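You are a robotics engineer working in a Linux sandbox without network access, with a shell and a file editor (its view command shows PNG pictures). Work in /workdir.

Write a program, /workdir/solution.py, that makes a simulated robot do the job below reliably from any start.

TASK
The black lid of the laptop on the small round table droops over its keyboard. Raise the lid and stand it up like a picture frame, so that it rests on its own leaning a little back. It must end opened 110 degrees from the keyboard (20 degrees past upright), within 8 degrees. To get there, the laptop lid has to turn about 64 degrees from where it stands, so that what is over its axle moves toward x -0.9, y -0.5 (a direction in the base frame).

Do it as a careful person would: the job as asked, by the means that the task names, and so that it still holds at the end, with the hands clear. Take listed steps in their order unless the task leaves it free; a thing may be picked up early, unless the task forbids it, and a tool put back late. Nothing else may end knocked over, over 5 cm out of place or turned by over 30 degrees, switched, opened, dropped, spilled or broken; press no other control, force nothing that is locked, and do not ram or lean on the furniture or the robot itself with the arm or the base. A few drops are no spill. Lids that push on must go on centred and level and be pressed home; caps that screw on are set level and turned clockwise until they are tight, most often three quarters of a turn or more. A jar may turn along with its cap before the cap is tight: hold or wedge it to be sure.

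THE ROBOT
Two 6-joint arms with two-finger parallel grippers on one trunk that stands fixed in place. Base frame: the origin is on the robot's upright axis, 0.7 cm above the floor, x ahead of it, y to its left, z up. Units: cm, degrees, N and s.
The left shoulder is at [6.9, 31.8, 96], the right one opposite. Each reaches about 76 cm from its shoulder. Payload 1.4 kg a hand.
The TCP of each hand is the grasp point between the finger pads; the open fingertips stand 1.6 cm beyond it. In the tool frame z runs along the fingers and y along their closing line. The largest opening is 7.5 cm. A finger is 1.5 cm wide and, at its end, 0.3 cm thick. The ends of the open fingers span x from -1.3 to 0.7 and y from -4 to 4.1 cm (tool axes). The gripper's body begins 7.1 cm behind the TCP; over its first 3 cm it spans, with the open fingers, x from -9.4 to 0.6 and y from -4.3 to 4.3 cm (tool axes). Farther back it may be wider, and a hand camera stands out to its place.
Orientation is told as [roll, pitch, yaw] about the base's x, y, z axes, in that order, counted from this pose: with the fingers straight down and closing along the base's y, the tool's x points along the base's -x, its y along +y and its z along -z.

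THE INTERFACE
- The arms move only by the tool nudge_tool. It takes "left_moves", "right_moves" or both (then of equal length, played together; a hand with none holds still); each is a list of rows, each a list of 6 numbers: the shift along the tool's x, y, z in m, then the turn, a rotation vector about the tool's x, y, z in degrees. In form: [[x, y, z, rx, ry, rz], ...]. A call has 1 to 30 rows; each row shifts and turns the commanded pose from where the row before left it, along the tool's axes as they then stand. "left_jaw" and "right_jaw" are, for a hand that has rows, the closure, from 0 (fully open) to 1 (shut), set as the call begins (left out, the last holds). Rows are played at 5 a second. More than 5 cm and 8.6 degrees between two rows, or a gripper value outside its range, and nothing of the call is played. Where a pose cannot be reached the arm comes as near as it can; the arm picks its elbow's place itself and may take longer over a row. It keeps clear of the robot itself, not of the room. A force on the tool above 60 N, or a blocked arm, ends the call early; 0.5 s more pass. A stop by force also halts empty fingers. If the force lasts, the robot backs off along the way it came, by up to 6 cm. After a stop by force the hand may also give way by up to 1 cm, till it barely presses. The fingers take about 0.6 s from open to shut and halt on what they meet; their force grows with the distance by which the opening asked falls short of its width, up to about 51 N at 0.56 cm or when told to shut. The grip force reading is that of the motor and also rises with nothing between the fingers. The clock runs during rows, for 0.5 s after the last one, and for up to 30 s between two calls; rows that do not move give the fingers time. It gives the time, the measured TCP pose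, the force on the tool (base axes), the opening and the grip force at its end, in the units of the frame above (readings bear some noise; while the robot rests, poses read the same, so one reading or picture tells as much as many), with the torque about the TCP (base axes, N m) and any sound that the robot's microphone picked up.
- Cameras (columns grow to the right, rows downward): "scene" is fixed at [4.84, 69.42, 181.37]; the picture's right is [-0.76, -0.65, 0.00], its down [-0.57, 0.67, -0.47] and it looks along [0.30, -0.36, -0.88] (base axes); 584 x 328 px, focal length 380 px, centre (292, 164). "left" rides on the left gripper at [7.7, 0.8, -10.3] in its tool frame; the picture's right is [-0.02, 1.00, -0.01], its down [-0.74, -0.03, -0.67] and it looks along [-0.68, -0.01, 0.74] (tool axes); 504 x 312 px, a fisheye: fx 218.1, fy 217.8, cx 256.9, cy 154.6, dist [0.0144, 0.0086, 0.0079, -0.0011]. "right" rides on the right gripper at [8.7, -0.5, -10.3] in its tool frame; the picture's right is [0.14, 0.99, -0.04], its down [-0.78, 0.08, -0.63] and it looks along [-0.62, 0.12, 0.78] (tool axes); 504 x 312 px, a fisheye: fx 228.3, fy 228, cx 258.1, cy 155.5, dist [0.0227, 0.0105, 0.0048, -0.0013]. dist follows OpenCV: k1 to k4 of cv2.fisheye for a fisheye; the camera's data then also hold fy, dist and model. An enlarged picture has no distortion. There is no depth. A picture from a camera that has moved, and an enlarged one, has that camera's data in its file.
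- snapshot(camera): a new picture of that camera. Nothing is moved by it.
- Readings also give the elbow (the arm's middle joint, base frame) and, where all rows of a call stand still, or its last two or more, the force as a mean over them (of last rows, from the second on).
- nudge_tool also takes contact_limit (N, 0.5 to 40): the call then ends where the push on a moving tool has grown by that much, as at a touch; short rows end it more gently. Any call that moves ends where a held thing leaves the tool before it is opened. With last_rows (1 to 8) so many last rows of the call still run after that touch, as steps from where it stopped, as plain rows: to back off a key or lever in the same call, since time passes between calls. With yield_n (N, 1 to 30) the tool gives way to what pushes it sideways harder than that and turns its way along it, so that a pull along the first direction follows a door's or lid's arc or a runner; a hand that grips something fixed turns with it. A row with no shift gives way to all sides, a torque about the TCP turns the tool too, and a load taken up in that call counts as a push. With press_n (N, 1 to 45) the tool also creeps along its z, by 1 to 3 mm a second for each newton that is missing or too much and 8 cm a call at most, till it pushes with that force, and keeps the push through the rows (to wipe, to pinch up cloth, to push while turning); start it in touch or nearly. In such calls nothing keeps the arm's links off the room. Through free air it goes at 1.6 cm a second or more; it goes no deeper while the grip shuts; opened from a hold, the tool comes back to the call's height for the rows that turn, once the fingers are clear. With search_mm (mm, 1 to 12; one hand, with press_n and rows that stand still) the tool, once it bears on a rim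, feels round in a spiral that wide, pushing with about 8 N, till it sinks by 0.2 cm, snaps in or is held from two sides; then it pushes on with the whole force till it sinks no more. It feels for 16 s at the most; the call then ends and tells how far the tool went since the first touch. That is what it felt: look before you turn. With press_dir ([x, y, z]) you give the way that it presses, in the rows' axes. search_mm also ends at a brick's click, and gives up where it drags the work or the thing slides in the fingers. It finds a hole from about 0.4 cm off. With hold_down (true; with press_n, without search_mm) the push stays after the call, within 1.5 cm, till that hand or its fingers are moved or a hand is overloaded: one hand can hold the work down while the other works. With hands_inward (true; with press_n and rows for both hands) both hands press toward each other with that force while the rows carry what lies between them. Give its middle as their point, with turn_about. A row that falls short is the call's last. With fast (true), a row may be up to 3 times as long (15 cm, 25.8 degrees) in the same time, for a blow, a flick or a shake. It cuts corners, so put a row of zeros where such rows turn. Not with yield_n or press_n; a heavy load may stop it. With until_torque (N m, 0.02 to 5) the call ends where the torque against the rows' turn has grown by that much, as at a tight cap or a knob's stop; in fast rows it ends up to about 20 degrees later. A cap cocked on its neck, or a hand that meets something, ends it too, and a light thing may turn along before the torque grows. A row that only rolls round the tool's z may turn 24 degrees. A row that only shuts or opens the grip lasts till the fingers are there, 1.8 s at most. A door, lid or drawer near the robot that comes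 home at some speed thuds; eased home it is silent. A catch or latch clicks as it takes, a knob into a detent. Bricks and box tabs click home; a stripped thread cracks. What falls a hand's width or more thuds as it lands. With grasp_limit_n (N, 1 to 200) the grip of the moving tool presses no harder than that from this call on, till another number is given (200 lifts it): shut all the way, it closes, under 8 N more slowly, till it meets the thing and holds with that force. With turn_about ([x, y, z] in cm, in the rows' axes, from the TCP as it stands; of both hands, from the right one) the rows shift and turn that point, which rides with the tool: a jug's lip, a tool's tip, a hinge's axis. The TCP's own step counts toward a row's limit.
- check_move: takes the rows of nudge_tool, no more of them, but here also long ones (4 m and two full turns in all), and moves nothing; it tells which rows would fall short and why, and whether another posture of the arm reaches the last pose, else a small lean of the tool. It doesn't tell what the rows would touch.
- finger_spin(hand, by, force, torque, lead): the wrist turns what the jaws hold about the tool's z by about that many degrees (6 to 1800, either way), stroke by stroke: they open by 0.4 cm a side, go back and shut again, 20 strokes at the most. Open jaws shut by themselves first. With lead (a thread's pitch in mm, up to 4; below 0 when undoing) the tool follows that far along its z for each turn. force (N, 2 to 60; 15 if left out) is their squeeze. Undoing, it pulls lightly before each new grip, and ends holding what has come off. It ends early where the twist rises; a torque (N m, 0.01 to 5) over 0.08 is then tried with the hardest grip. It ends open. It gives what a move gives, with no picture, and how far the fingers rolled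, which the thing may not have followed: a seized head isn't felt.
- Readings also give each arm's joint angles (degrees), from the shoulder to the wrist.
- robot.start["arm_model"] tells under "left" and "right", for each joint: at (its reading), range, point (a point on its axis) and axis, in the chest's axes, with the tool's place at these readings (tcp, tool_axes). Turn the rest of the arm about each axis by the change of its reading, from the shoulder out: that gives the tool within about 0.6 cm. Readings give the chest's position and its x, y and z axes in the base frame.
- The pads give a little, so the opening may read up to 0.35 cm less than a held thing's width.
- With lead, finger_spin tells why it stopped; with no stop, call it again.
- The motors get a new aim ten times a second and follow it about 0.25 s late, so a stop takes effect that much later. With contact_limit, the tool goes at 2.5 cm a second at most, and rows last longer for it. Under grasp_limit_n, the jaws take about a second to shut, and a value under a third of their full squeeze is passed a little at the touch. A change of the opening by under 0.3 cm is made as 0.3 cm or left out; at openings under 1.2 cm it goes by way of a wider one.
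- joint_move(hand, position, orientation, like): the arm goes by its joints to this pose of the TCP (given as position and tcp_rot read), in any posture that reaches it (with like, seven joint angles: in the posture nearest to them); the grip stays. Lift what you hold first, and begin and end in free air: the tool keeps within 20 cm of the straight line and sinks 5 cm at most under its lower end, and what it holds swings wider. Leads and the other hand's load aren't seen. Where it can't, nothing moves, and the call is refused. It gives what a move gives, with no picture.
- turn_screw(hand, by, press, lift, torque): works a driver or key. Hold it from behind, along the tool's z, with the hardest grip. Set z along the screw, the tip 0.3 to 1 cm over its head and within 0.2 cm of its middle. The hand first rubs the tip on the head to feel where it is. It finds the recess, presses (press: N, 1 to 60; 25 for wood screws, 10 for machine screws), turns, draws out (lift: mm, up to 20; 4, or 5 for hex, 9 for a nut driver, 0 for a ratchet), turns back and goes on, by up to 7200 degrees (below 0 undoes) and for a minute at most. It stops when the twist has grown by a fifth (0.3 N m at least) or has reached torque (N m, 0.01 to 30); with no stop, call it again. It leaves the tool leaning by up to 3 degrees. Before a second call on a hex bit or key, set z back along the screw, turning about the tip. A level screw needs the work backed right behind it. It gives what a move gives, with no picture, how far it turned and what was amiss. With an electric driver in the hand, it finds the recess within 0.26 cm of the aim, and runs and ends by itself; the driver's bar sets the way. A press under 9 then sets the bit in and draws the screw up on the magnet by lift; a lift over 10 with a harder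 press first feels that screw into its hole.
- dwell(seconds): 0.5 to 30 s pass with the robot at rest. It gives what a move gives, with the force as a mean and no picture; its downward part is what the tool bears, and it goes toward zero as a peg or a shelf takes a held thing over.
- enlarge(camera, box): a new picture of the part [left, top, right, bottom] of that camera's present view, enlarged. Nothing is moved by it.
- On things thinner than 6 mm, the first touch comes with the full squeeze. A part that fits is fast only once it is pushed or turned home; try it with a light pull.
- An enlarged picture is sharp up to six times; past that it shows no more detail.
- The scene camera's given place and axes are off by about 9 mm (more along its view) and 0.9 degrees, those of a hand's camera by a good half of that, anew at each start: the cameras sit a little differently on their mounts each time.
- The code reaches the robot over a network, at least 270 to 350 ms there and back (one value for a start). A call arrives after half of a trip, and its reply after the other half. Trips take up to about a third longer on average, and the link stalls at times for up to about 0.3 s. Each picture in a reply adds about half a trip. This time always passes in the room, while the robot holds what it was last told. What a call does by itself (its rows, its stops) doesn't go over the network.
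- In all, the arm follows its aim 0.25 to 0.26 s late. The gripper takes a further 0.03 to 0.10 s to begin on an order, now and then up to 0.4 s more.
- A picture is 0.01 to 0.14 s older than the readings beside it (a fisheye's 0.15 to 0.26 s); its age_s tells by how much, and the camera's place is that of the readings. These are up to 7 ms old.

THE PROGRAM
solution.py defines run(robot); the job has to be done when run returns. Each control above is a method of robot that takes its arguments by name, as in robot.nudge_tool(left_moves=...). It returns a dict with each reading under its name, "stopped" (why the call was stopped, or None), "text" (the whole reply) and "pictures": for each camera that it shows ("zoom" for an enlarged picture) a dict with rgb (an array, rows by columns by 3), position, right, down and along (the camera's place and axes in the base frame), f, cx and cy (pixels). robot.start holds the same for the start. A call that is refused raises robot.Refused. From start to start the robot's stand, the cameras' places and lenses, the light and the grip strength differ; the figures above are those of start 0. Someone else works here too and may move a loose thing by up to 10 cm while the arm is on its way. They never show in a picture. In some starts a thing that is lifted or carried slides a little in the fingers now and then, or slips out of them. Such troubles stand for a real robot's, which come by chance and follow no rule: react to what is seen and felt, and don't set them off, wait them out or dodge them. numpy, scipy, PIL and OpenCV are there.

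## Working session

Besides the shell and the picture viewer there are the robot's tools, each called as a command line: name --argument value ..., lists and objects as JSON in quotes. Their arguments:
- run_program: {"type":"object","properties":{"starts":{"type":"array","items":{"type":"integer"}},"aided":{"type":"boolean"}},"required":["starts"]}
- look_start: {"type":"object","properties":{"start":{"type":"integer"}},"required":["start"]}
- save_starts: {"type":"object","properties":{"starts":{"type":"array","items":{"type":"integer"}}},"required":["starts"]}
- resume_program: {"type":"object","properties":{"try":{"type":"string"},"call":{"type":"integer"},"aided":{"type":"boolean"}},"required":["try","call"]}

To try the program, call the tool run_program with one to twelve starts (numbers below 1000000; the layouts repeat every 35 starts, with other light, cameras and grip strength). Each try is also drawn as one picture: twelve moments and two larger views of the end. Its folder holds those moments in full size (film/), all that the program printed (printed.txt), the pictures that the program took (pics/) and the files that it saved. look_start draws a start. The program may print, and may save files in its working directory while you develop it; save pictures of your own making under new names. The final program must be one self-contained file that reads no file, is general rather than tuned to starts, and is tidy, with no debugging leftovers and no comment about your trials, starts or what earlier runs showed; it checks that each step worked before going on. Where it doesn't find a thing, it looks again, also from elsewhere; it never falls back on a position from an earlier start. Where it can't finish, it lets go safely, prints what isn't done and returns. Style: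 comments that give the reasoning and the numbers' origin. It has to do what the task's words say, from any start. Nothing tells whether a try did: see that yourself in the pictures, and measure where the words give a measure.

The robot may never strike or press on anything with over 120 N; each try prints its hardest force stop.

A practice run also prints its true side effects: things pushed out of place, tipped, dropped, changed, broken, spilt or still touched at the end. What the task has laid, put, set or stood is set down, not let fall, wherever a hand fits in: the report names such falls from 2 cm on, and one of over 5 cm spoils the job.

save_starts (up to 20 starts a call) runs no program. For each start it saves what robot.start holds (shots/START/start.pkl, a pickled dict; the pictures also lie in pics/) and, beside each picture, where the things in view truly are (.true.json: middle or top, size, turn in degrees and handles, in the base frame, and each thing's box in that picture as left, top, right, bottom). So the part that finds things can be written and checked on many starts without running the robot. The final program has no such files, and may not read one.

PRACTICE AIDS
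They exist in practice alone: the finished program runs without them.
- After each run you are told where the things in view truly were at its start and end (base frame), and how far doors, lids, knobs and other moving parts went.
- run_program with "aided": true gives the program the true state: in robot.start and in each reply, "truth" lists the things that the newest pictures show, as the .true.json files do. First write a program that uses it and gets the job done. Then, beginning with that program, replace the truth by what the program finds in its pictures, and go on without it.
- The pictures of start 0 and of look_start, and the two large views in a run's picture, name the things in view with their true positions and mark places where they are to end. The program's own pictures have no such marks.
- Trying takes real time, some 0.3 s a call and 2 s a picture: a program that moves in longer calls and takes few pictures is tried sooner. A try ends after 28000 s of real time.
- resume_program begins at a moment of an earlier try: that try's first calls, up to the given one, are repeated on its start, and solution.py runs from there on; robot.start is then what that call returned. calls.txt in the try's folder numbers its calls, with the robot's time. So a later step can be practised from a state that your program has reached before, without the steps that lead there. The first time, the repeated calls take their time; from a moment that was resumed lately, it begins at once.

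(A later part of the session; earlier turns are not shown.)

```bash
cd /workdir; cat src/1_head.py src/2_see.py
```

```text
"""Stand the drooping lid of a laptop up at 110 degrees.

The laptop lies loose with the back of its lid toward the robot, and its hinge may take several times
the 1 N m that the weight of its base can answer. So it is opened as a person would open it: a right
fingertip holds the palm rest down while the left hand draws the lid's top edge back. Two things help
where the left hand cannot get its fingers well behind that edge. The right hand first wedges the lid
up from beneath. If that is not enough, the laptop is drawn nearer, and put back once it is open.

Units are cm, degrees, N and N m. Places on the laptop are given in its own frame: from the middle of
the hinge, x toward the front edge of its base, y along the hinge to the robot's left, and z up.
"""
import re
from collections import namedtuple
from contextlib import contextmanager, suppress

import cv2
import numpy as np
from scipy.optimize import least_squares
from scipy.spatial.transform import Rotation

LOG = lambda *a, **k: None
P = {}  # LOG(
GOAL, TOLERANCE = 110., 8.
UP = np.array([0., 0., 1.])

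# The laptop's build, as measured in close pictures. The screen and the back of the lid lie a little
# off the plane through the hinge's axis. Boxes are given by two corners, the lid's in its own axes.
LID_LENGTH, HALF_WIDTH, SCREEN, BACK, BASE_DEPTH, BASE_HEIGHT = 22.2, 14.8, .4, .9, 22.9, 1.5
LID = np.array([[-.2, -HALF_WIDTH, SCREEN], [LID_LENGTH, HALF_WIDTH, BACK]])
BASE = np.array([[.1, -HALF_WIDTH, -BASE_HEIGHT], [BASE_DEPTH, HALF_WIDTH, 0]])
DECK = np.array([[.1, -HALF_WIDTH, -.001], [BASE_DEPTH, HALF_WIDTH, 0]])
KEYS = np.array([[2.35, -13.55, 0], [13.35, 13.55, .001]])
CENTRE, PLUG = np.array([[BASE_DEPTH / 2, 0, 0], [9, -HALF_WIDTH, 0]])
# Where the right fingertip bears: on the palm rest, between the keys and the cable at the front edge.
SEAT = np.array([14.5, -11, 0])


class Halted(Exception):
    """A step cannot go on. The hands draw back, and the job goes on from what is then seen."""


class GivenUp(Exception):
    """The job cannot be finished."""


def turn(axis, degrees):
    """The rotation matrix about a unit axis."""
    x, y, z = axis
    cross, angle = np.array([[0, -z, y], [z, 0, -x], [-y, x, 0]]), np.radians(degrees)
    return np.eye(3) + np.sin(angle) * cross + (1 - np.cos(angle)) * cross @ cross


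def degrees_of(rotation):
    return Rotation.from_matrix(rotation).as_rotvec(degrees=True)


def unit(vectors):
    return vectors / np.linalg.norm(vectors, axis=-1, keepdims=True)


def bearing(point):
    return np.degrees(np.arctan2(point[1], point[0]))


def lid_axes(angle):
    """The lid's axes in the laptop's frame, as rows: up the lid, along the hinge, out of its back."""
    return turn([0, 1, 0], angle)


class Laptop:
    """Where the hinge is, which way the laptop faces and how far its lid is open."""

    def __init__(self, hinge, yaw, angle):
        self.hinge, self.yaw, self.angle = np.array(hinge, float), yaw, angle
        self.axes = turn(UP, yaw)

    @classmethod
    def of(cls, numbers):
        return cls(numbers[:3], *numbers[3:5])

    def numbers(self):
        return np.r_[self.hinge, self.yaw, self.angle]

    def world(self, points):
        return self.hinge + np.asarray(points) @ self.axes.T

    def local(self, points):
        return (np.asarray(points) - self.hinge) @ self.axes

    def middle(self):
        """Halfway between the centres of base and lid: the point for a camera to look at."""
        return self.world((CENTRE + LID_LENGTH / 2 * lid_axes(self.angle)[0]) / 2)

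    def opened(self, angle):
        return Laptop(self.hinge, self.yaw, angle)

    def shifted(self, shift):
        return Laptop(self.world(shift), self.yaw, self.angle)
# ------------------------------------------------------------------------------------------- seeing

# A usual table height serves to aim the first look only; the fit of the outline finds the true one.
TABLE_RADIUS, USUAL_TABLE_HEIGHT = 31., 74.
SIZE = 520  # pixels a side of a straightened picture
CHANCE = .3  # the share of a wrongly placed outline that clutter may happen to support

# How far a camera may truly be from its data: turn, shift, and the bloom of light parts in pixels.
# The scene camera's figures are the stated ones per axis; a hand's include the play of its arm.
SCENE_DOUBT, HAND_DOUBT = np.repeat([[.5, .6, .3], [2.5, .7, .3]], [3, 3, 1], axis=1)

Fit = namedtuple('Fit', 'score laptop slips shares')


def colours(picture, points):
    """The picture's colours at a 2-D array of points of the room; NaN where it does not show them."""
    axes = np.array([picture[name] for name in ('right', 'down', 'along')])
    x, y, z = np.moveaxis((points - picture['position']) @ axes.T, -1, 0)
    scale = 1 / np.maximum(z, 1e-3)
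    if picture.get('model') == 'fisheye':
        aside = np.arctan2(np.hypot(x, y), z)
        scale = aside * np.polyval([*picture['dist'][::-1], 1], aside ** 2) / (np.hypot(x, y) + 1e-9)
    columns = picture['cx'] - .5 + picture['f'] * scale * x
    rows = picture['cy'] - .5 + picture.get('fy', picture['f']) * scale * y
    return cv2.remap(np.float32(picture['rgb']), np.float32(columns), np.float32(rows), cv2.INTER_LINEAR,
                     borderValue=(np.nan,) * 3)


def find_table(pictures):
    """The middle of the round table within reach: the circle most often orange inside and not outside."""
    x, y = np.mgrid[TABLE_RADIUS + 9:90:2, -70:70:2].reshape(2, -1, 1)  # any nearer, it would cut the trunk
    around = np.radians(np.arange(0, 360, 6))

    def orange(picture, radius):
        ring = np.broadcast_arrays(x + radius * np.cos(around), y + radius * np.sin(around), USUAL_TABLE_HEIGHT)
        red, green, blue = np.moveaxis(colours(picture, np.stack(ring, -1)), -1, 0) + 30
        # Red over green tells it from yellow. Up to .15 is grey under a warm light.
        return np.maximum(np.minimum((red - blue) / (red + blue), 2.5 * (red - green) / (red + green)), .15)

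    steps = np.array([orange(picture, TABLE_RADIUS - 3) - orange(picture, TABLE_RADIUS + 3) for picture in pictures])
    best = np.nansum(np.interp(steps, [-.25, -.1, .1, .25], [-1, 0, 0, 1]), axis=(0, 2)).argmax()
    return np.r_[x[best], y[best], USUAL_TABLE_HEIGHT]


def box_edges(box):
    """Points 1 cm apart on a box's long edges, short of its rounded corners, and the edges' directions."""
    points, tangents = [], []
    for axis in np.flatnonzero(box[1] - box[0] > 3):
        for corner in ((0, 0), (0, 1), (1, 0), (1, 1)):
            for place in np.arange(box[0, axis] + 1.3, box[1, axis] - 1.2):
                points.append(np.insert(np.delete(box, axis, 1)[corner, (0, 1)], axis, place))
                tangents.append(np.eye(3)[axis])
    return np.array([points, tangents])


LID_EDGES, BASE_EDGES = box_edges(LID), np.hstack([box_edges(BASE), box_edges(KEYS)[:, ::2]])


def edges(angle):
    return np.hstack([LID_EDGES @ lid_axes(angle), BASE_EDGES])


def outline(angle, eye):
    """The edge points that part black from light as seen from the eye, and the way to the light side.

    The lid, the keys and the sides of the base are black; the deck and the table are light.
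    """
    def covered(box, spots, axes=np.eye(3)):
        depths = (box[:, None] - axes @ eye) / ((spots - eye) @ axes.T + 1e-9)
        return depths.min(axis=0).max(axis=1) <= depths.max(axis=0).min(axis=1)

    def black(spots):
        base = covered(BASE, spots) & ~covered(DECK, spots)
        return base | covered(KEYS, spots) | covered(LID, spots, lid_axes(angle))

    points, tangents = edges(angle)
    sides = unit(np.cross(tangents, points - eye))
    a, b, c, d = (black(points + step * sides) for step in (-.5, -.02, .02, .5))
    shown = np.flatnonzero((a == b) & (b != c) & (c == d))  # strips under 0.5 cm are lost in the blur
    return shown, points[shown], (sides * np.where(a, 1, -1)[:, None])[shown]


class View:
    """A picture, straightened about the laptop, in which its outline is sought.

    A slip is the error of the camera's data, in the order of the doubts above. A hand's camera turns
    about the TCP, whose place is known better than its direction.
    """

    def __init__(self, picture, target, pivot, slip, doubt):
        self.position, self.pivot, self.slip, self.doubt = np.array(picture['position']), pivot, slip, doubt
        along = target - self.position
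        right = np.cross(along, UP)
        self.axes = unit(np.array([right, np.cross(along, right), along]))
        self.focal = max(225, 4 * np.linalg.norm(along))  # the cameras resolve about 4 pixels a cm
        y, x = (np.mgrid[:SIZE, :SIZE] - SIZE / 2) / self.focal
        rgb = colours(picture, self.position + np.dstack([x, y, 1 - (x * x + y * y) / 4]) @ self.axes)
        self.rgb = rgb  # LOG(
        self.red, _, blue = np.moveaxis(cv2.GaussianBlur(rgb, (0, 0), .8), -1, 0)
        # Orange counts as light, so that the table stands out from the lid even in its shadow.
        self.light = np.log(np.minimum(self.red + np.maximum(0, self.red - blue - 15), 400) + 20)
        down, right = np.nan_to_num(np.gradient(self.light))
        slope = np.hypot(down, right) + 1e-6
        maps = [np.clip(((right * np.cos(way) + down * np.sin(way)) / slope - .8) / .15, 0, 1)
                * np.clip((slope - .02) / .1, 0, 1) for way in np.arange(16) * np.pi / 8]
        # For each of 16 directions: is there an edge facing that way within two or three pixels?
        self.maps = np.array([cv2.blur(cv2.dilate(cv2.blur(m, (3, 3)), np.ones((3, 3))), (3, 3)) for m in maps])

    def project(self, points, slip):
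        turned = (points - self.pivot - slip[3:6]) @ Rotation.from_rotvec(slip[:3], degrees=True).as_matrix()
        rays = unit((turned + self.pivot - self.position) @ self.axes.T)
        return SIZE / 2 + 2 * self.focal * rays[..., :2] / (1 + rays[..., 2:])

    def draw(self, laptop, slip):
        shown, points, sides = outline(laptop.angle, laptop.local(self.position))
        spots, beside = (self.project(laptop.world(p), slip) for p in (points, points + .1 * sides))
        return shown, spots, unit(beside - spots)

    def scores(self, spots, normals):
        facing = np.round(np.arctan2(normals[:, 1], normals[:, 0]) * 8 / np.pi).astype(int) % 16
        spots = np.clip(spots + .5, 0, SIZE - 1).astype(int)
        return (self.maps[facing, spots[..., 1], spots[..., 0]] - CHANCE).sum(axis=1)

    def guesses(self, near, swing, angles):
        """The three best, distinct placings within 15 cm of the one given and within swing of its yaw."""
        shifts = np.mgrid[-15:15.1:1.2, -15:15.1:1.2, :1].reshape(3, -1).T
        found, best = [], []
        for yaw in near.yaw + np.arange(-swing, swing + 1, 4):
            for angle in angles:
                laptop = Laptop(near.hinge, yaw, angle)
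                shown, _, normals = (values[::2] for values in self.draw(laptop, self.slip))
                spots = self.project(laptop.world(edges(angle)[0, shown]) + shifts[:, None], self.slip)
                scores = self.scores(spots, normals)
                found.append([scores.max(), *(near.hinge + shifts[scores.argmax()]), yaw, angle])
        for guess in np.array(sorted(found, reverse=True))[:, 1:]:
            if len(best) < 3 and all(np.any(np.abs(guess - other) > [4, 4, 4, 9, 13]) for other in best):
                best.append(guess)
        return [Laptop.of(guess) for guess in best]

    def match(self, laptop, slip, reach, roam):
        """The picture's edge within reach (pixels) of each outline point, with a weight for its contrast."""
        shown, spots, normals = self.draw(laptop, slip)
        if roam:  # the camera's turn moves the outline as a whole
            most = self.focal * np.radians(3 * self.doubt[0]) + 6
            shifts = np.mgrid[-most:most:2, -most:most:2].reshape(2, -1).T
            spots += shifts[self.scores(spots + shifts[:, None], normals).argmax()]
        steps = np.arange(-reach - 1.5, reach + 1.6, .25)
        lines = np.float32(spots[:, None] + steps[:, None] * normals[:, None])
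        profiles = (cv2.remap(image, lines, None, cv2.INTER_CUBIC) for image in (self.light, self.red))
        light, red = (np.nan_to_num(profile[:, 8:] - profile[:, :-8]) for profile in profiles)
        # The logarithm picks the right edge but draws it to the dark side, so the last rounds go by red.
        at = (light * np.exp(-.5 * (steps[4:-4] / reach) ** 2) if reach > 3 else red).argmax(axis=1)
        offsets, contrast = steps[4 + at], light[np.arange(len(at)), at]
        weights = np.clip((contrast - .06) / .2, 0, 1) * (np.abs(offsets) < reach)
        return shown, spots + offsets[:, None] * normals, normals, weights

    def misses(self, laptop, slip, match):
        shown, found, normals, _ = match
        spots = self.project(laptop.world(edges(laptop.angle)[0, shown]), slip)
        return np.sum((spots - found) * normals, axis=1) - slip[6]


def settle(views, guess, height, height_doubt):
    """Fit the laptop and the cameras' slips to the edges in all the views, in ever narrower rounds."""
    state = np.concatenate([guess.numbers()] + [view.slip for view in views])
    expected = np.r_[state[:2], height, state[3:]]
    doubt = np.concatenate([[10, 10, height_doubt, 20, 20]] + [view.doubt for view in views])

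    def misses(x):
        return [view.misses(Laptop.of(x), slip, match)
                for view, slip, match in zip(views, x[5:].reshape(-1, 7), matches)]

    def errors(x):
        return np.concatenate([(x - expected) / doubt] + [match[3] * off / (1 + (4 * off / reach) ** 2) ** .3
                                                          for match, off in zip(matches, misses(x))])

    for reach in (8, 6, 4, 2.5, 2):
        matches = [view.match(Laptop.of(state), slip, reach, roam=reach == 8)
                   for view, slip in zip(views, state[5:].reshape(-1, 7))]
        state = least_squares(errors, state, method='lm', ftol=1e-3).x
    support = [match[3] * np.exp(-off ** 2) for match, off in zip(matches, misses(state))]
    return Fit((np.concatenate(support) - CHANCE).sum(), Laptop.of(state), state[5:].reshape(-1, 7),
               [points.mean() for points in support])


def locate(views, near, swing, angles, height_doubt):
    """Each view proposes placings; the one that all the views together support best wins."""
    height = near.hinge[2]
    guesses = [settle([view], guess, height, min(1, height_doubt)).laptop
               for view in views for guess in view.guesses(near, swing, angles)]
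    return max((settle(views, guess, height, height_doubt) for guess in [near] + guesses), key=lambda fit: fit.score)
```

```bash
cd /workdir; cat src/3_arm.py
```

```text
# --------------------------------------------------------------------------------------------- arms

JOINTS = [0, 1, 3, 4, 5, 6]  # the third of the seven readings never moves
# The joints give like springs, so a hand pushes by being aimed beyond what it touches. These rates
# (N m a radian) come from the force readings set against how far the joints then lag.
STIFFNESS = np.array([80., 80., 80., 10., 10., 10.])
FLEX = .075  # the links bend by this share of the lag on top of it, unseen by the motors
# An arm counts as blocked once one joint lags by 28.6 degrees, or its strain comes to about 40: the
# tool's lag in cm plus half its lag in degrees.
MAX_LAG, MAX_STRAIN = 26, 37.5
OPEN, EMPTY = 7.5, .2  # the widest opening, and one that is too narrow to have the lid in it
FULL_GRIP = 200  # lifts the limit on the grip


class Arm:
    """An arm's kinematics and give. Its postures are arrays of the six joint angles."""

    def __init__(self, start, side):
        self.side, self.mirror = side, -1 if side == 'left' else 1
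        model = start['arm_model'][side]
        chest, axes = np.array(start['chest position']), np.array(start['chest axes'])
        self.at = np.array(model['at'])[JOINTS]
        self.points = np.array(model['point'])[JOINTS] @ axes + chest
        self.axes = unit(np.array(model['axis'])[JOINTS] @ axes)
        self.tcp = np.array(model['tcp']) @ axes + chest
        self.tool = Rotation.from_matrix((np.array(model['tool_axes']) @ axes).T).as_matrix()
        # Margins leave the joints room to push, and keep the elbow from stretching or folding fully.
        low, high = np.array(model['range'])[JOINTS].T
        self.low, self.high = low + [8, 8, 22, 8, 8, 8], high - [8, 8, 27, 18, 8, 3]
        self.aim = self.at.copy()
        self.read(start)

    def read(self, reply):
        self.joints = np.array(reply[self.side + '_joint angles'])[JOINTS]
        self.width = reply[self.side + '_width']
        self.force = np.array(reply[self.side + '_contact_force'])
        self.torque = np.array(reply[self.side + '_wrist_torque'])

    def chain(self, q):
        """The TCP, the tool's axes as columns, and a point and the axis of each joint."""
        rot, shift, points, axes = np.eye(3), np.zeros(3), [], []
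        for point, axis, angle in zip(self.points, self.axes, q - self.at):
            points.append(rot @ point + shift)
            axes.append(rot @ axis)
            step = turn(axis, angle)
            shift, rot = shift + rot @ (point - step @ point), rot @ step
        return rot @ self.tcp + shift, rot @ self.tool, np.array(points), np.array(axes)

    def pose(self, q):
        return self.chain(q)[:2]

    def place(self, q, on_tool=(0, 0, 0)):
        p, r = self.pose(q)
        return p + np.asarray(on_tool) @ r.T

    def bent(self):
        """The posture that the arm truly has under its load."""
        return self.joints - FLEX * (self.aim - self.joints)

    def balls(self, q, opening):
        """Centres and radii of balls that cover the fingers, the gripper, its camera and the forearm."""
        points, axes = self.chain(q)[2:]
        finger = np.array([[0, 0, 1, .8], [-1.5, 0, -2.5, 2], [-1.5, 1.4, -7, 2.5], [-7.5, 1.4, -7, 2.5]])
        finger[:, 1] += opening / 2
        hand = np.vstack([finger, finger * [1, -1, 1, 1],
                          [[-4.5, 0, -12, 3.5], [-4.5, 0, -17, 3.5], [4, 0, -12, 1], [9, 0, -11.8, 2.5]]])
        crook = points[3] + .97 * turn(axes[2], 14) @ (points[2] - points[3])  # 6 cm off the elbow's axis
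        links = np.vstack([np.linspace(crook, points[3], 5), (points[3] + points[4]) / 2])
        return np.vstack([self.place(q, hand[:, :3]), links]), np.r_[hand[:, 3], 6, 6, 5, 4, 4, 4]

    def solve(self, errors, seed, hold=.01):
        """The posture near the seed that makes the errors least."""
        seed = np.asarray(seed, float)
        return least_squares(lambda q: np.r_[errors(q), hold * (q - seed)], np.clip(seed, self.low + .1, self.high - .1),
                             bounds=(self.low, self.high), xtol=1e-4, ftol=1e-4).x

    def reach(self, point, rot, seed, on_tool=(0, 0, 0), cm_per_degree=.1):
        def errors(q):
            p, r = self.pose(q)
            return np.r_[p + r @ on_tool - point, cm_per_degree * degrees_of(rot.T @ r)]
        return self.solve(errors, seed, .001)

    def shifted(self, q, shift):
        p, r = self.pose(q)
        return self.reach(p + shift, r, q)

    def lead(self, q, point, force, moment=(0, 0, 0)):
        """How far beyond a posture the joints must be aimed to put this load on that point."""
        _, _, points, axes = self.chain(q)
        torques = np.sum(axes * (np.cross((point - points) / 100, force) + moment), axis=1)
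        return np.degrees(torques / STIFFNESS) * (1 + FLEX)

    def strain(self, aim):
        (p0, r0), (p1, r1) = self.pose(self.joints), self.pose(aim)
        return np.linalg.norm(p1 - p0) + np.linalg.norm(degrees_of(r0.T @ r1)) / 2

    def share(self, q, lead):
        """The share of a lead that the arm can give without counting as blocked."""
        for share in np.linspace(1, 0, 41):
            aim = q + share * lead
            if np.abs(aim - self.joints).max() <= MAX_LAG and self.strain(aim) <= MAX_STRAIN:
                break
        return share

    def pushing(self, q, on_tool, force):
        lead = self.lead(q, self.place(q, on_tool), force)
        return q + self.share(q, lead) * lead

    def went_slack(self):
        """Has the robot dropped a far aim? The shoulder then bears much less than its lag would give."""
        lag = (self.aim - self.joints)[1]
        borne = -self.lead(self.joints, self.place(self.joints), self.force, self.torque)[1]
        return self.strain(self.aim) > 25 and lag > 7 and borne < .3 * lag


class Rig:
    """Both arms, moved together by their joints."""

    def __init__(self, robot):
        self.robot = robot
        self.left, self.right = Arm(robot.start, 'left'), Arm(robot.start, 'right')
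        self.hindered = False  # a link has touched something, or one arm has been in the other's way

    def other(self, arm):
        return self.left if arm is self.right else self.right

    def clearance(self, arm, q, opening):
        """How far the arm would be from the other one in this posture. They may touch from 4.5 cm down."""
        other = self.other(arm)
        (centres, radii), (others, sizes) = arm.balls(q, opening), other.balls(other.joints, other.width)
        return (np.linalg.norm(centres[:, None] - others, axis=2) - sizes - radii[:, None]).min()

    def move(self, goals, jaws=None, **options):
        """Aim each arm at its goal, and set its jaws to that opening."""
        for _ in range(3):
            aims = {arm: goals.get(arm, arm.aim) for arm in (self.left, self.right)}
            stopped = self.play(goals, jaws or {}, **options)
            if not stopped:
                return
            # The robot also stops when just one finger lifts off a lid that is still between the jaws.
            if 'held thing' not in stopped or all(arm.width < EMPTY for arm in goals):
                break
            goals = aims
        raise Halted(stopped)

    def play(self, goals, jaws, step=3., wait=0, **options):
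        """Go in rows of at most step cm and 2.2 times as many degrees; tells what stopped them, if anything."""
        count = 1
        while True:
            paths = {arm: [arm.pose(q) for q in np.linspace(arm.aim, goal, count + 1)] for arm, goal in goals.items()}
            rows = {arm: np.array([[*(r0.T @ (p1 - p0) / 100), *degrees_of(r0.T @ r1)]
                                   for (p0, r0), (p1, r1) in zip(path, path[1:])] + [[0] * 6] * wait)
                    for arm, path in paths.items()}
            longest = (np.linalg.norm(np.vstack(list(rows.values())).reshape(-1, 2, 3), axis=2) * [100, 1 / 2.2]).max()
            if longest <= step:
                break
            count = max(count + 1, int(count * longest / step))
        for arm, opening in jaws.items():
            options[arm.side + '_jaw'] = float(np.clip(1 - opening / OPEN, 0, 1))
        for first in range(0, count + wait, 30):
            moves = {arm.side + '_moves': rows[arm][first:first + 30].tolist() for arm in goals}
            reply = self.robot.nudge_tool(**moves, **options)
            short = re.search(r'(\w+) hand out of reach.*?row (\d+).*?short by ([\d.]+) cm', reply['text'])
            if reply['stopped'] or short:
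                break
        for arm, goal in goals.items():
            if short:  # that row is the last for both arms, and their aims stay where they have got to
                missed = min(1, float(short[3]) / (100 * np.linalg.norm(rows[arm][0, :3]) + 1e-6)) * (arm.side == short[1])
                goal = arm.aim + min(1, (first + int(short[2]) - missed) / count) * (goal - arm.aim)
            arm.aim = goal
        for arm in (self.left, self.right):
            arm.read(reply)
        self.hindered |= 'leant on' in reply['text'] or 'meet the other arm' in reply['text']
        if reply['stopped'] or any(arm.went_slack() for arm in goals):
            for arm in (self.left, self.right):  # a stop puts both aims where the hands are
                arm.aim = arm.joints + np.clip(FLEX * (arm.aim - arm.joints), -2, 2)
            return reply['stopped'] or 'the arms went slack'
        return None


# ----------------------------------------------------------------------------------- hand postures

# From the laptop's middle, along and across the robot's line to it. From so high up most of the lid
# stands against the table, and the two cameras see it from behind and from the side.
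EYES = dict(left=[-21, 18, 46], right=[-16, -32, 39])
CAMERA = np.array([9, 0, -11.8])  # the middle of a hand camera's housing, in tool axes
FINGERTIP = np.array([0, 0, 1.6])
# The right hand as a wedge under the lid: stage, opening, yaw, pitch, roll. It goes in lying flat,
# low enough for a lid at 45 degrees. With its tip kept on the seat it then rolls upright and opens,
# so that the top corner of the gripper, its heel, rises.
WEDGE = np.array([[-1, 0, 76, 60, 52], [0, 0, 74, 26, 68], [2, 0, 76, 36, 32], [3, 0, 82, 39, 13],
                  [4, 4, 85, 39, 12], [5, OPEN, 86, 39, 11], [6, OPEN, 88, 42, 2]])
# Fingers that stand steeper than 50 degrees bear on their pads, with twice the friction of their bare
# tips, and the wrist has less to carry. That takes more reach, though.
STEEP, FLAT = -1, 0
MAX_SKEW = 77  # any flatter, and the far finger lands on the lid's back instead of behind its edge


def pointing(laptop, yaw, pitch, roll):
    """Tool axes with the fingers turned left of the laptop's x by yaw, and down by pitch."""
    return laptop.axes @ Rotation.from_euler('ZYZ', [yaw, 90 + pitch, roll], degrees=True).as_matrix()


def view_pose(arm, target, aside=(0, 0, 0)):
    """Show the target in the part of the hand's picture that lies beside the shut fingers."""
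    eye = target + turn(UP, bearing(target)) @ np.add(EYES[arm.side], aside)

    def errors(q):
        p, r = arm.pose(q)
        camera = p + r @ CAMERA
        return np.r_[.3 * (camera - eye), 40 * (unit((target - camera) @ r) - [-.4, .49 * arm.mirror, .775])]
    return arm.solve(errors, [20, 10, 70, 50, 90, -60])


def lower_tip(opening):
    return np.array([.7, -opening / 2 - .25, 1.6])


def heel(opening):
    return np.array([-9.4, max(4.3, opening / 2 + 2.8), -7])


def wedge_pose(arm, laptop, stage, spot, seed=None):
    """The posture and opening for a stage of the wedge, with the camera kept off the table and the lid."""
    opening, yaw, pitch, roll = (np.interp(stage, WEDGE[:, 0], column) for column in WEDGE.T[1:])
    wanted, tip = pointing(laptop, yaw, pitch, roll), lower_tip(opening)

    def errors(q):
        p, r = arm.pose(q)
        off, (_, across, up) = laptop.axes.T @ (r - wanted), r @ (CAMERA - tip) @ laptop.axes
        return np.r_[2 * (p + r @ tip - laptop.world(spot)), 30 * off[2, 1],
                     [5, 5, 10] * off[:, 2], 3 * max(0, 2.4 - up), max(0, across + 9)]
    if seed is None:
        seed = arm.reach(laptop.world(spot), wanted, [5, 70, 60, 0, 45, 25], tip, cm_per_degree=.02)
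    return arm.solve(errors, seed, .002), opening


def backstop_pose(arm, laptop, spot):
    """Shut fingers pointing at the laptop from behind, low enough to pass under a lid that rises."""
    point = laptop.world(spot)
    seed = [arm.mirror * bearing(point - arm.points[0]), 60, 90, -30, 97, -85]
    return arm.reach(point, pointing(laptop, -20, 33, 90), seed, FINGERTIP, cm_per_degree=.02)


def pad_normal(arm, rot):
    """From the far finger, which goes behind the lid, toward the near one."""
    return rot[:, 1] * arm.mirror


def skew_of(arm, rot, laptop):
    """The angle between the pads and the lid. A far or low lid can only be taken askew."""
    along, _, normal = lid_axes(laptop.angle) @ (pad_normal(arm, rot) @ laptop.axes)
    return np.degrees(np.arctan2(-along, normal))


def bite(arm, skew, shut=False):
    """Where the lid's edge lies on the far pad: 3.5 cm in, or as deep as the near finger allows.

    The jaws are wide open, or shut till the near fingertip touches the lid's back.
    """
    skew, thickness = np.radians(np.clip(skew, 5, MAX_SKEW - 1)), BACK - SCREEN
    depth = min(3.5, OPEN / np.tan(skew) - thickness / np.sin(skew))
    opening = depth * np.tan(skew) + thickness / np.cos(skew) if shut else OPEN
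    return FINGERTIP + [-.3, -arm.mirror * opening / 2, -depth]


def hook_pose(arm, laptop, across, seed=(25, 65, 30, 50, 88, -65), shut=False, wrist=66, least=6):
    """The posture astride the lid's top edge with the skew nearest to least, and that skew.

    The wrist is bent no further than given, since it must be aimed further still to pull.
    """
    edge = [LID_LENGTH, across, SCREEN] @ lid_axes(laptop.angle)

    def errors(q):
        p, r = arm.pose(q)
        skew = skew_of(arm, r, laptop)
        return np.r_[[10, 2, 10] * (laptop.local(p + r @ bite(arm, skew, shut)) - edge),
                     [30, P.get('w',3)] * (laptop.axes[:, 1] @ r[:, 1:] - [0, P.get('lat',0)]), .05 * (skew - least), .5 * max(0, q[3] - wrist)]
    q = arm.solve(errors, seed)
    return q, skew_of(arm, arm.pose(q)[1], laptop)


def way_astride(arm, q, skew):
    """The postures that lead up to a hook, with the far finger 2 cm clear of the lid's edge.

    From a skew of 55 on, the near finger meets the lid's back. It is aimed only about 0.6 cm into it, so as
    not to shove the laptop, and up to 1.5 cm where the bite is so shallow that it might miss.
    """
    rot = arm.pose(q)[1]
    clear, ahead = -2 * pad_normal(arm, rot), rot[:, 2]
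    depth = np.interp(skew, [53, 61, 68, 76], [.5, -.4, -.2, 1])
    return [arm.shifted(q, clear + shift) for shift in (2 * UP - 8 * ahead, -3 * ahead, depth * ahead)]


class Hook:
    """A hand astride the lid's top edge, and the torque that it has found the lid to need."""

    def __init__(self, arm, laptop, across):
        self.arm, self.laptop, self.across, self.angle = arm, laptop, across, laptop.angle
        self.q, self.skew = hook_pose(arm, laptop, across)
        self.torque, self.shut = 0, False
        self.radius = self.first_radius = LID_LENGTH

    def pad(self):
        return self.laptop.local(self.arm.place(self.arm.bent(), bite(self.arm, self.skew) * [1, self.arm.width / OPEN, 1]))

    def feel(self):
        edge = self.pad()[::2]
        self.angle, self.radius = bearing(edge), np.linalg.norm(edge)

    def hauling(self, ahead):
        """How the hand puts its torque on a lid so many degrees further on: aim, shove, opening and grip.

        A skewed pad would slide off the edge, so the hand also pushes down along the lid, enough to keep
        its force within the pad's friction cone. That is taken as 17 degrees where the bite is shallow, as 28
        where a slide can be caught in time, and wider still where the arm is too weak for it.
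        Shut fingers add a couple between the far pad and the near tip, which does not shove the laptop.
        """
        arm, torque, laptop = self.arm, self.torque, self.laptop.opened(self.angle + ahead)
        # The harder the pull, the more of the wrist's range is kept for aiming beyond the posture.
        q, skew = hook_pose(arm, laptop, self.across, self.q, self.shut, np.interp(torque, [1.5, 3.5], [66, 56]))
        along, hinge, normal = lid_axes(laptop.angle)
        pad = bite(arm, skew, self.shut)
        span = np.hypot(2 * pad[1], FINGERTIP[2] - pad[2]) / 100
        by_couple = np.interp(skew, [20, 35, 55, 68], [.9 * torque, .55 * torque - .8, .45 * torque - .7, 0])
        couple = np.clip(max(by_couple, .9 * min(1, torque)) / span, 3, 40) * self.shut
        force = (torque - couple * span) * 100 / LID_LENGTH
        for cone in np.arange(np.interp(skew, [40, 60], [28, 17]), 36, 3):
            least = np.interp(laptop.angle, [65, 85], [0, 1]) * max(.7 * force, 4 * self.shut)
            inward = 2 + max((force + couple + 3) * np.tan(np.radians(skew + ahead - cone)), least)
            inward += np.clip(8 * (self.radius - self.first_radius), 0, 12)  # the pad has begun to slide
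            if not self.shut:
                inward = min(inward, (force + 3) * np.tan(np.radians(min(80, skew + 10))))
            push = force * normal - inward * along
            lead = arm.lead(q, arm.place(q, pad), laptop.axes @ push, -couple * span * laptop.axes @ hinge)
            share = arm.share(q, lead)
            if share == 1:
                break
        self.q, self.skew, self.torque = q, skew, share * torque
        grip = ((force + 2 * couple) * np.cos(np.radians(skew)) + inward * np.sin(np.radians(skew))) / 2
        grip = max(8, grip * np.interp(skew, [10, 20], [1.4, 1]))
        return q + share * lead, -push[0], *((0, float(grip)) if self.shut else (OPEN, FULL_GRIP))
```

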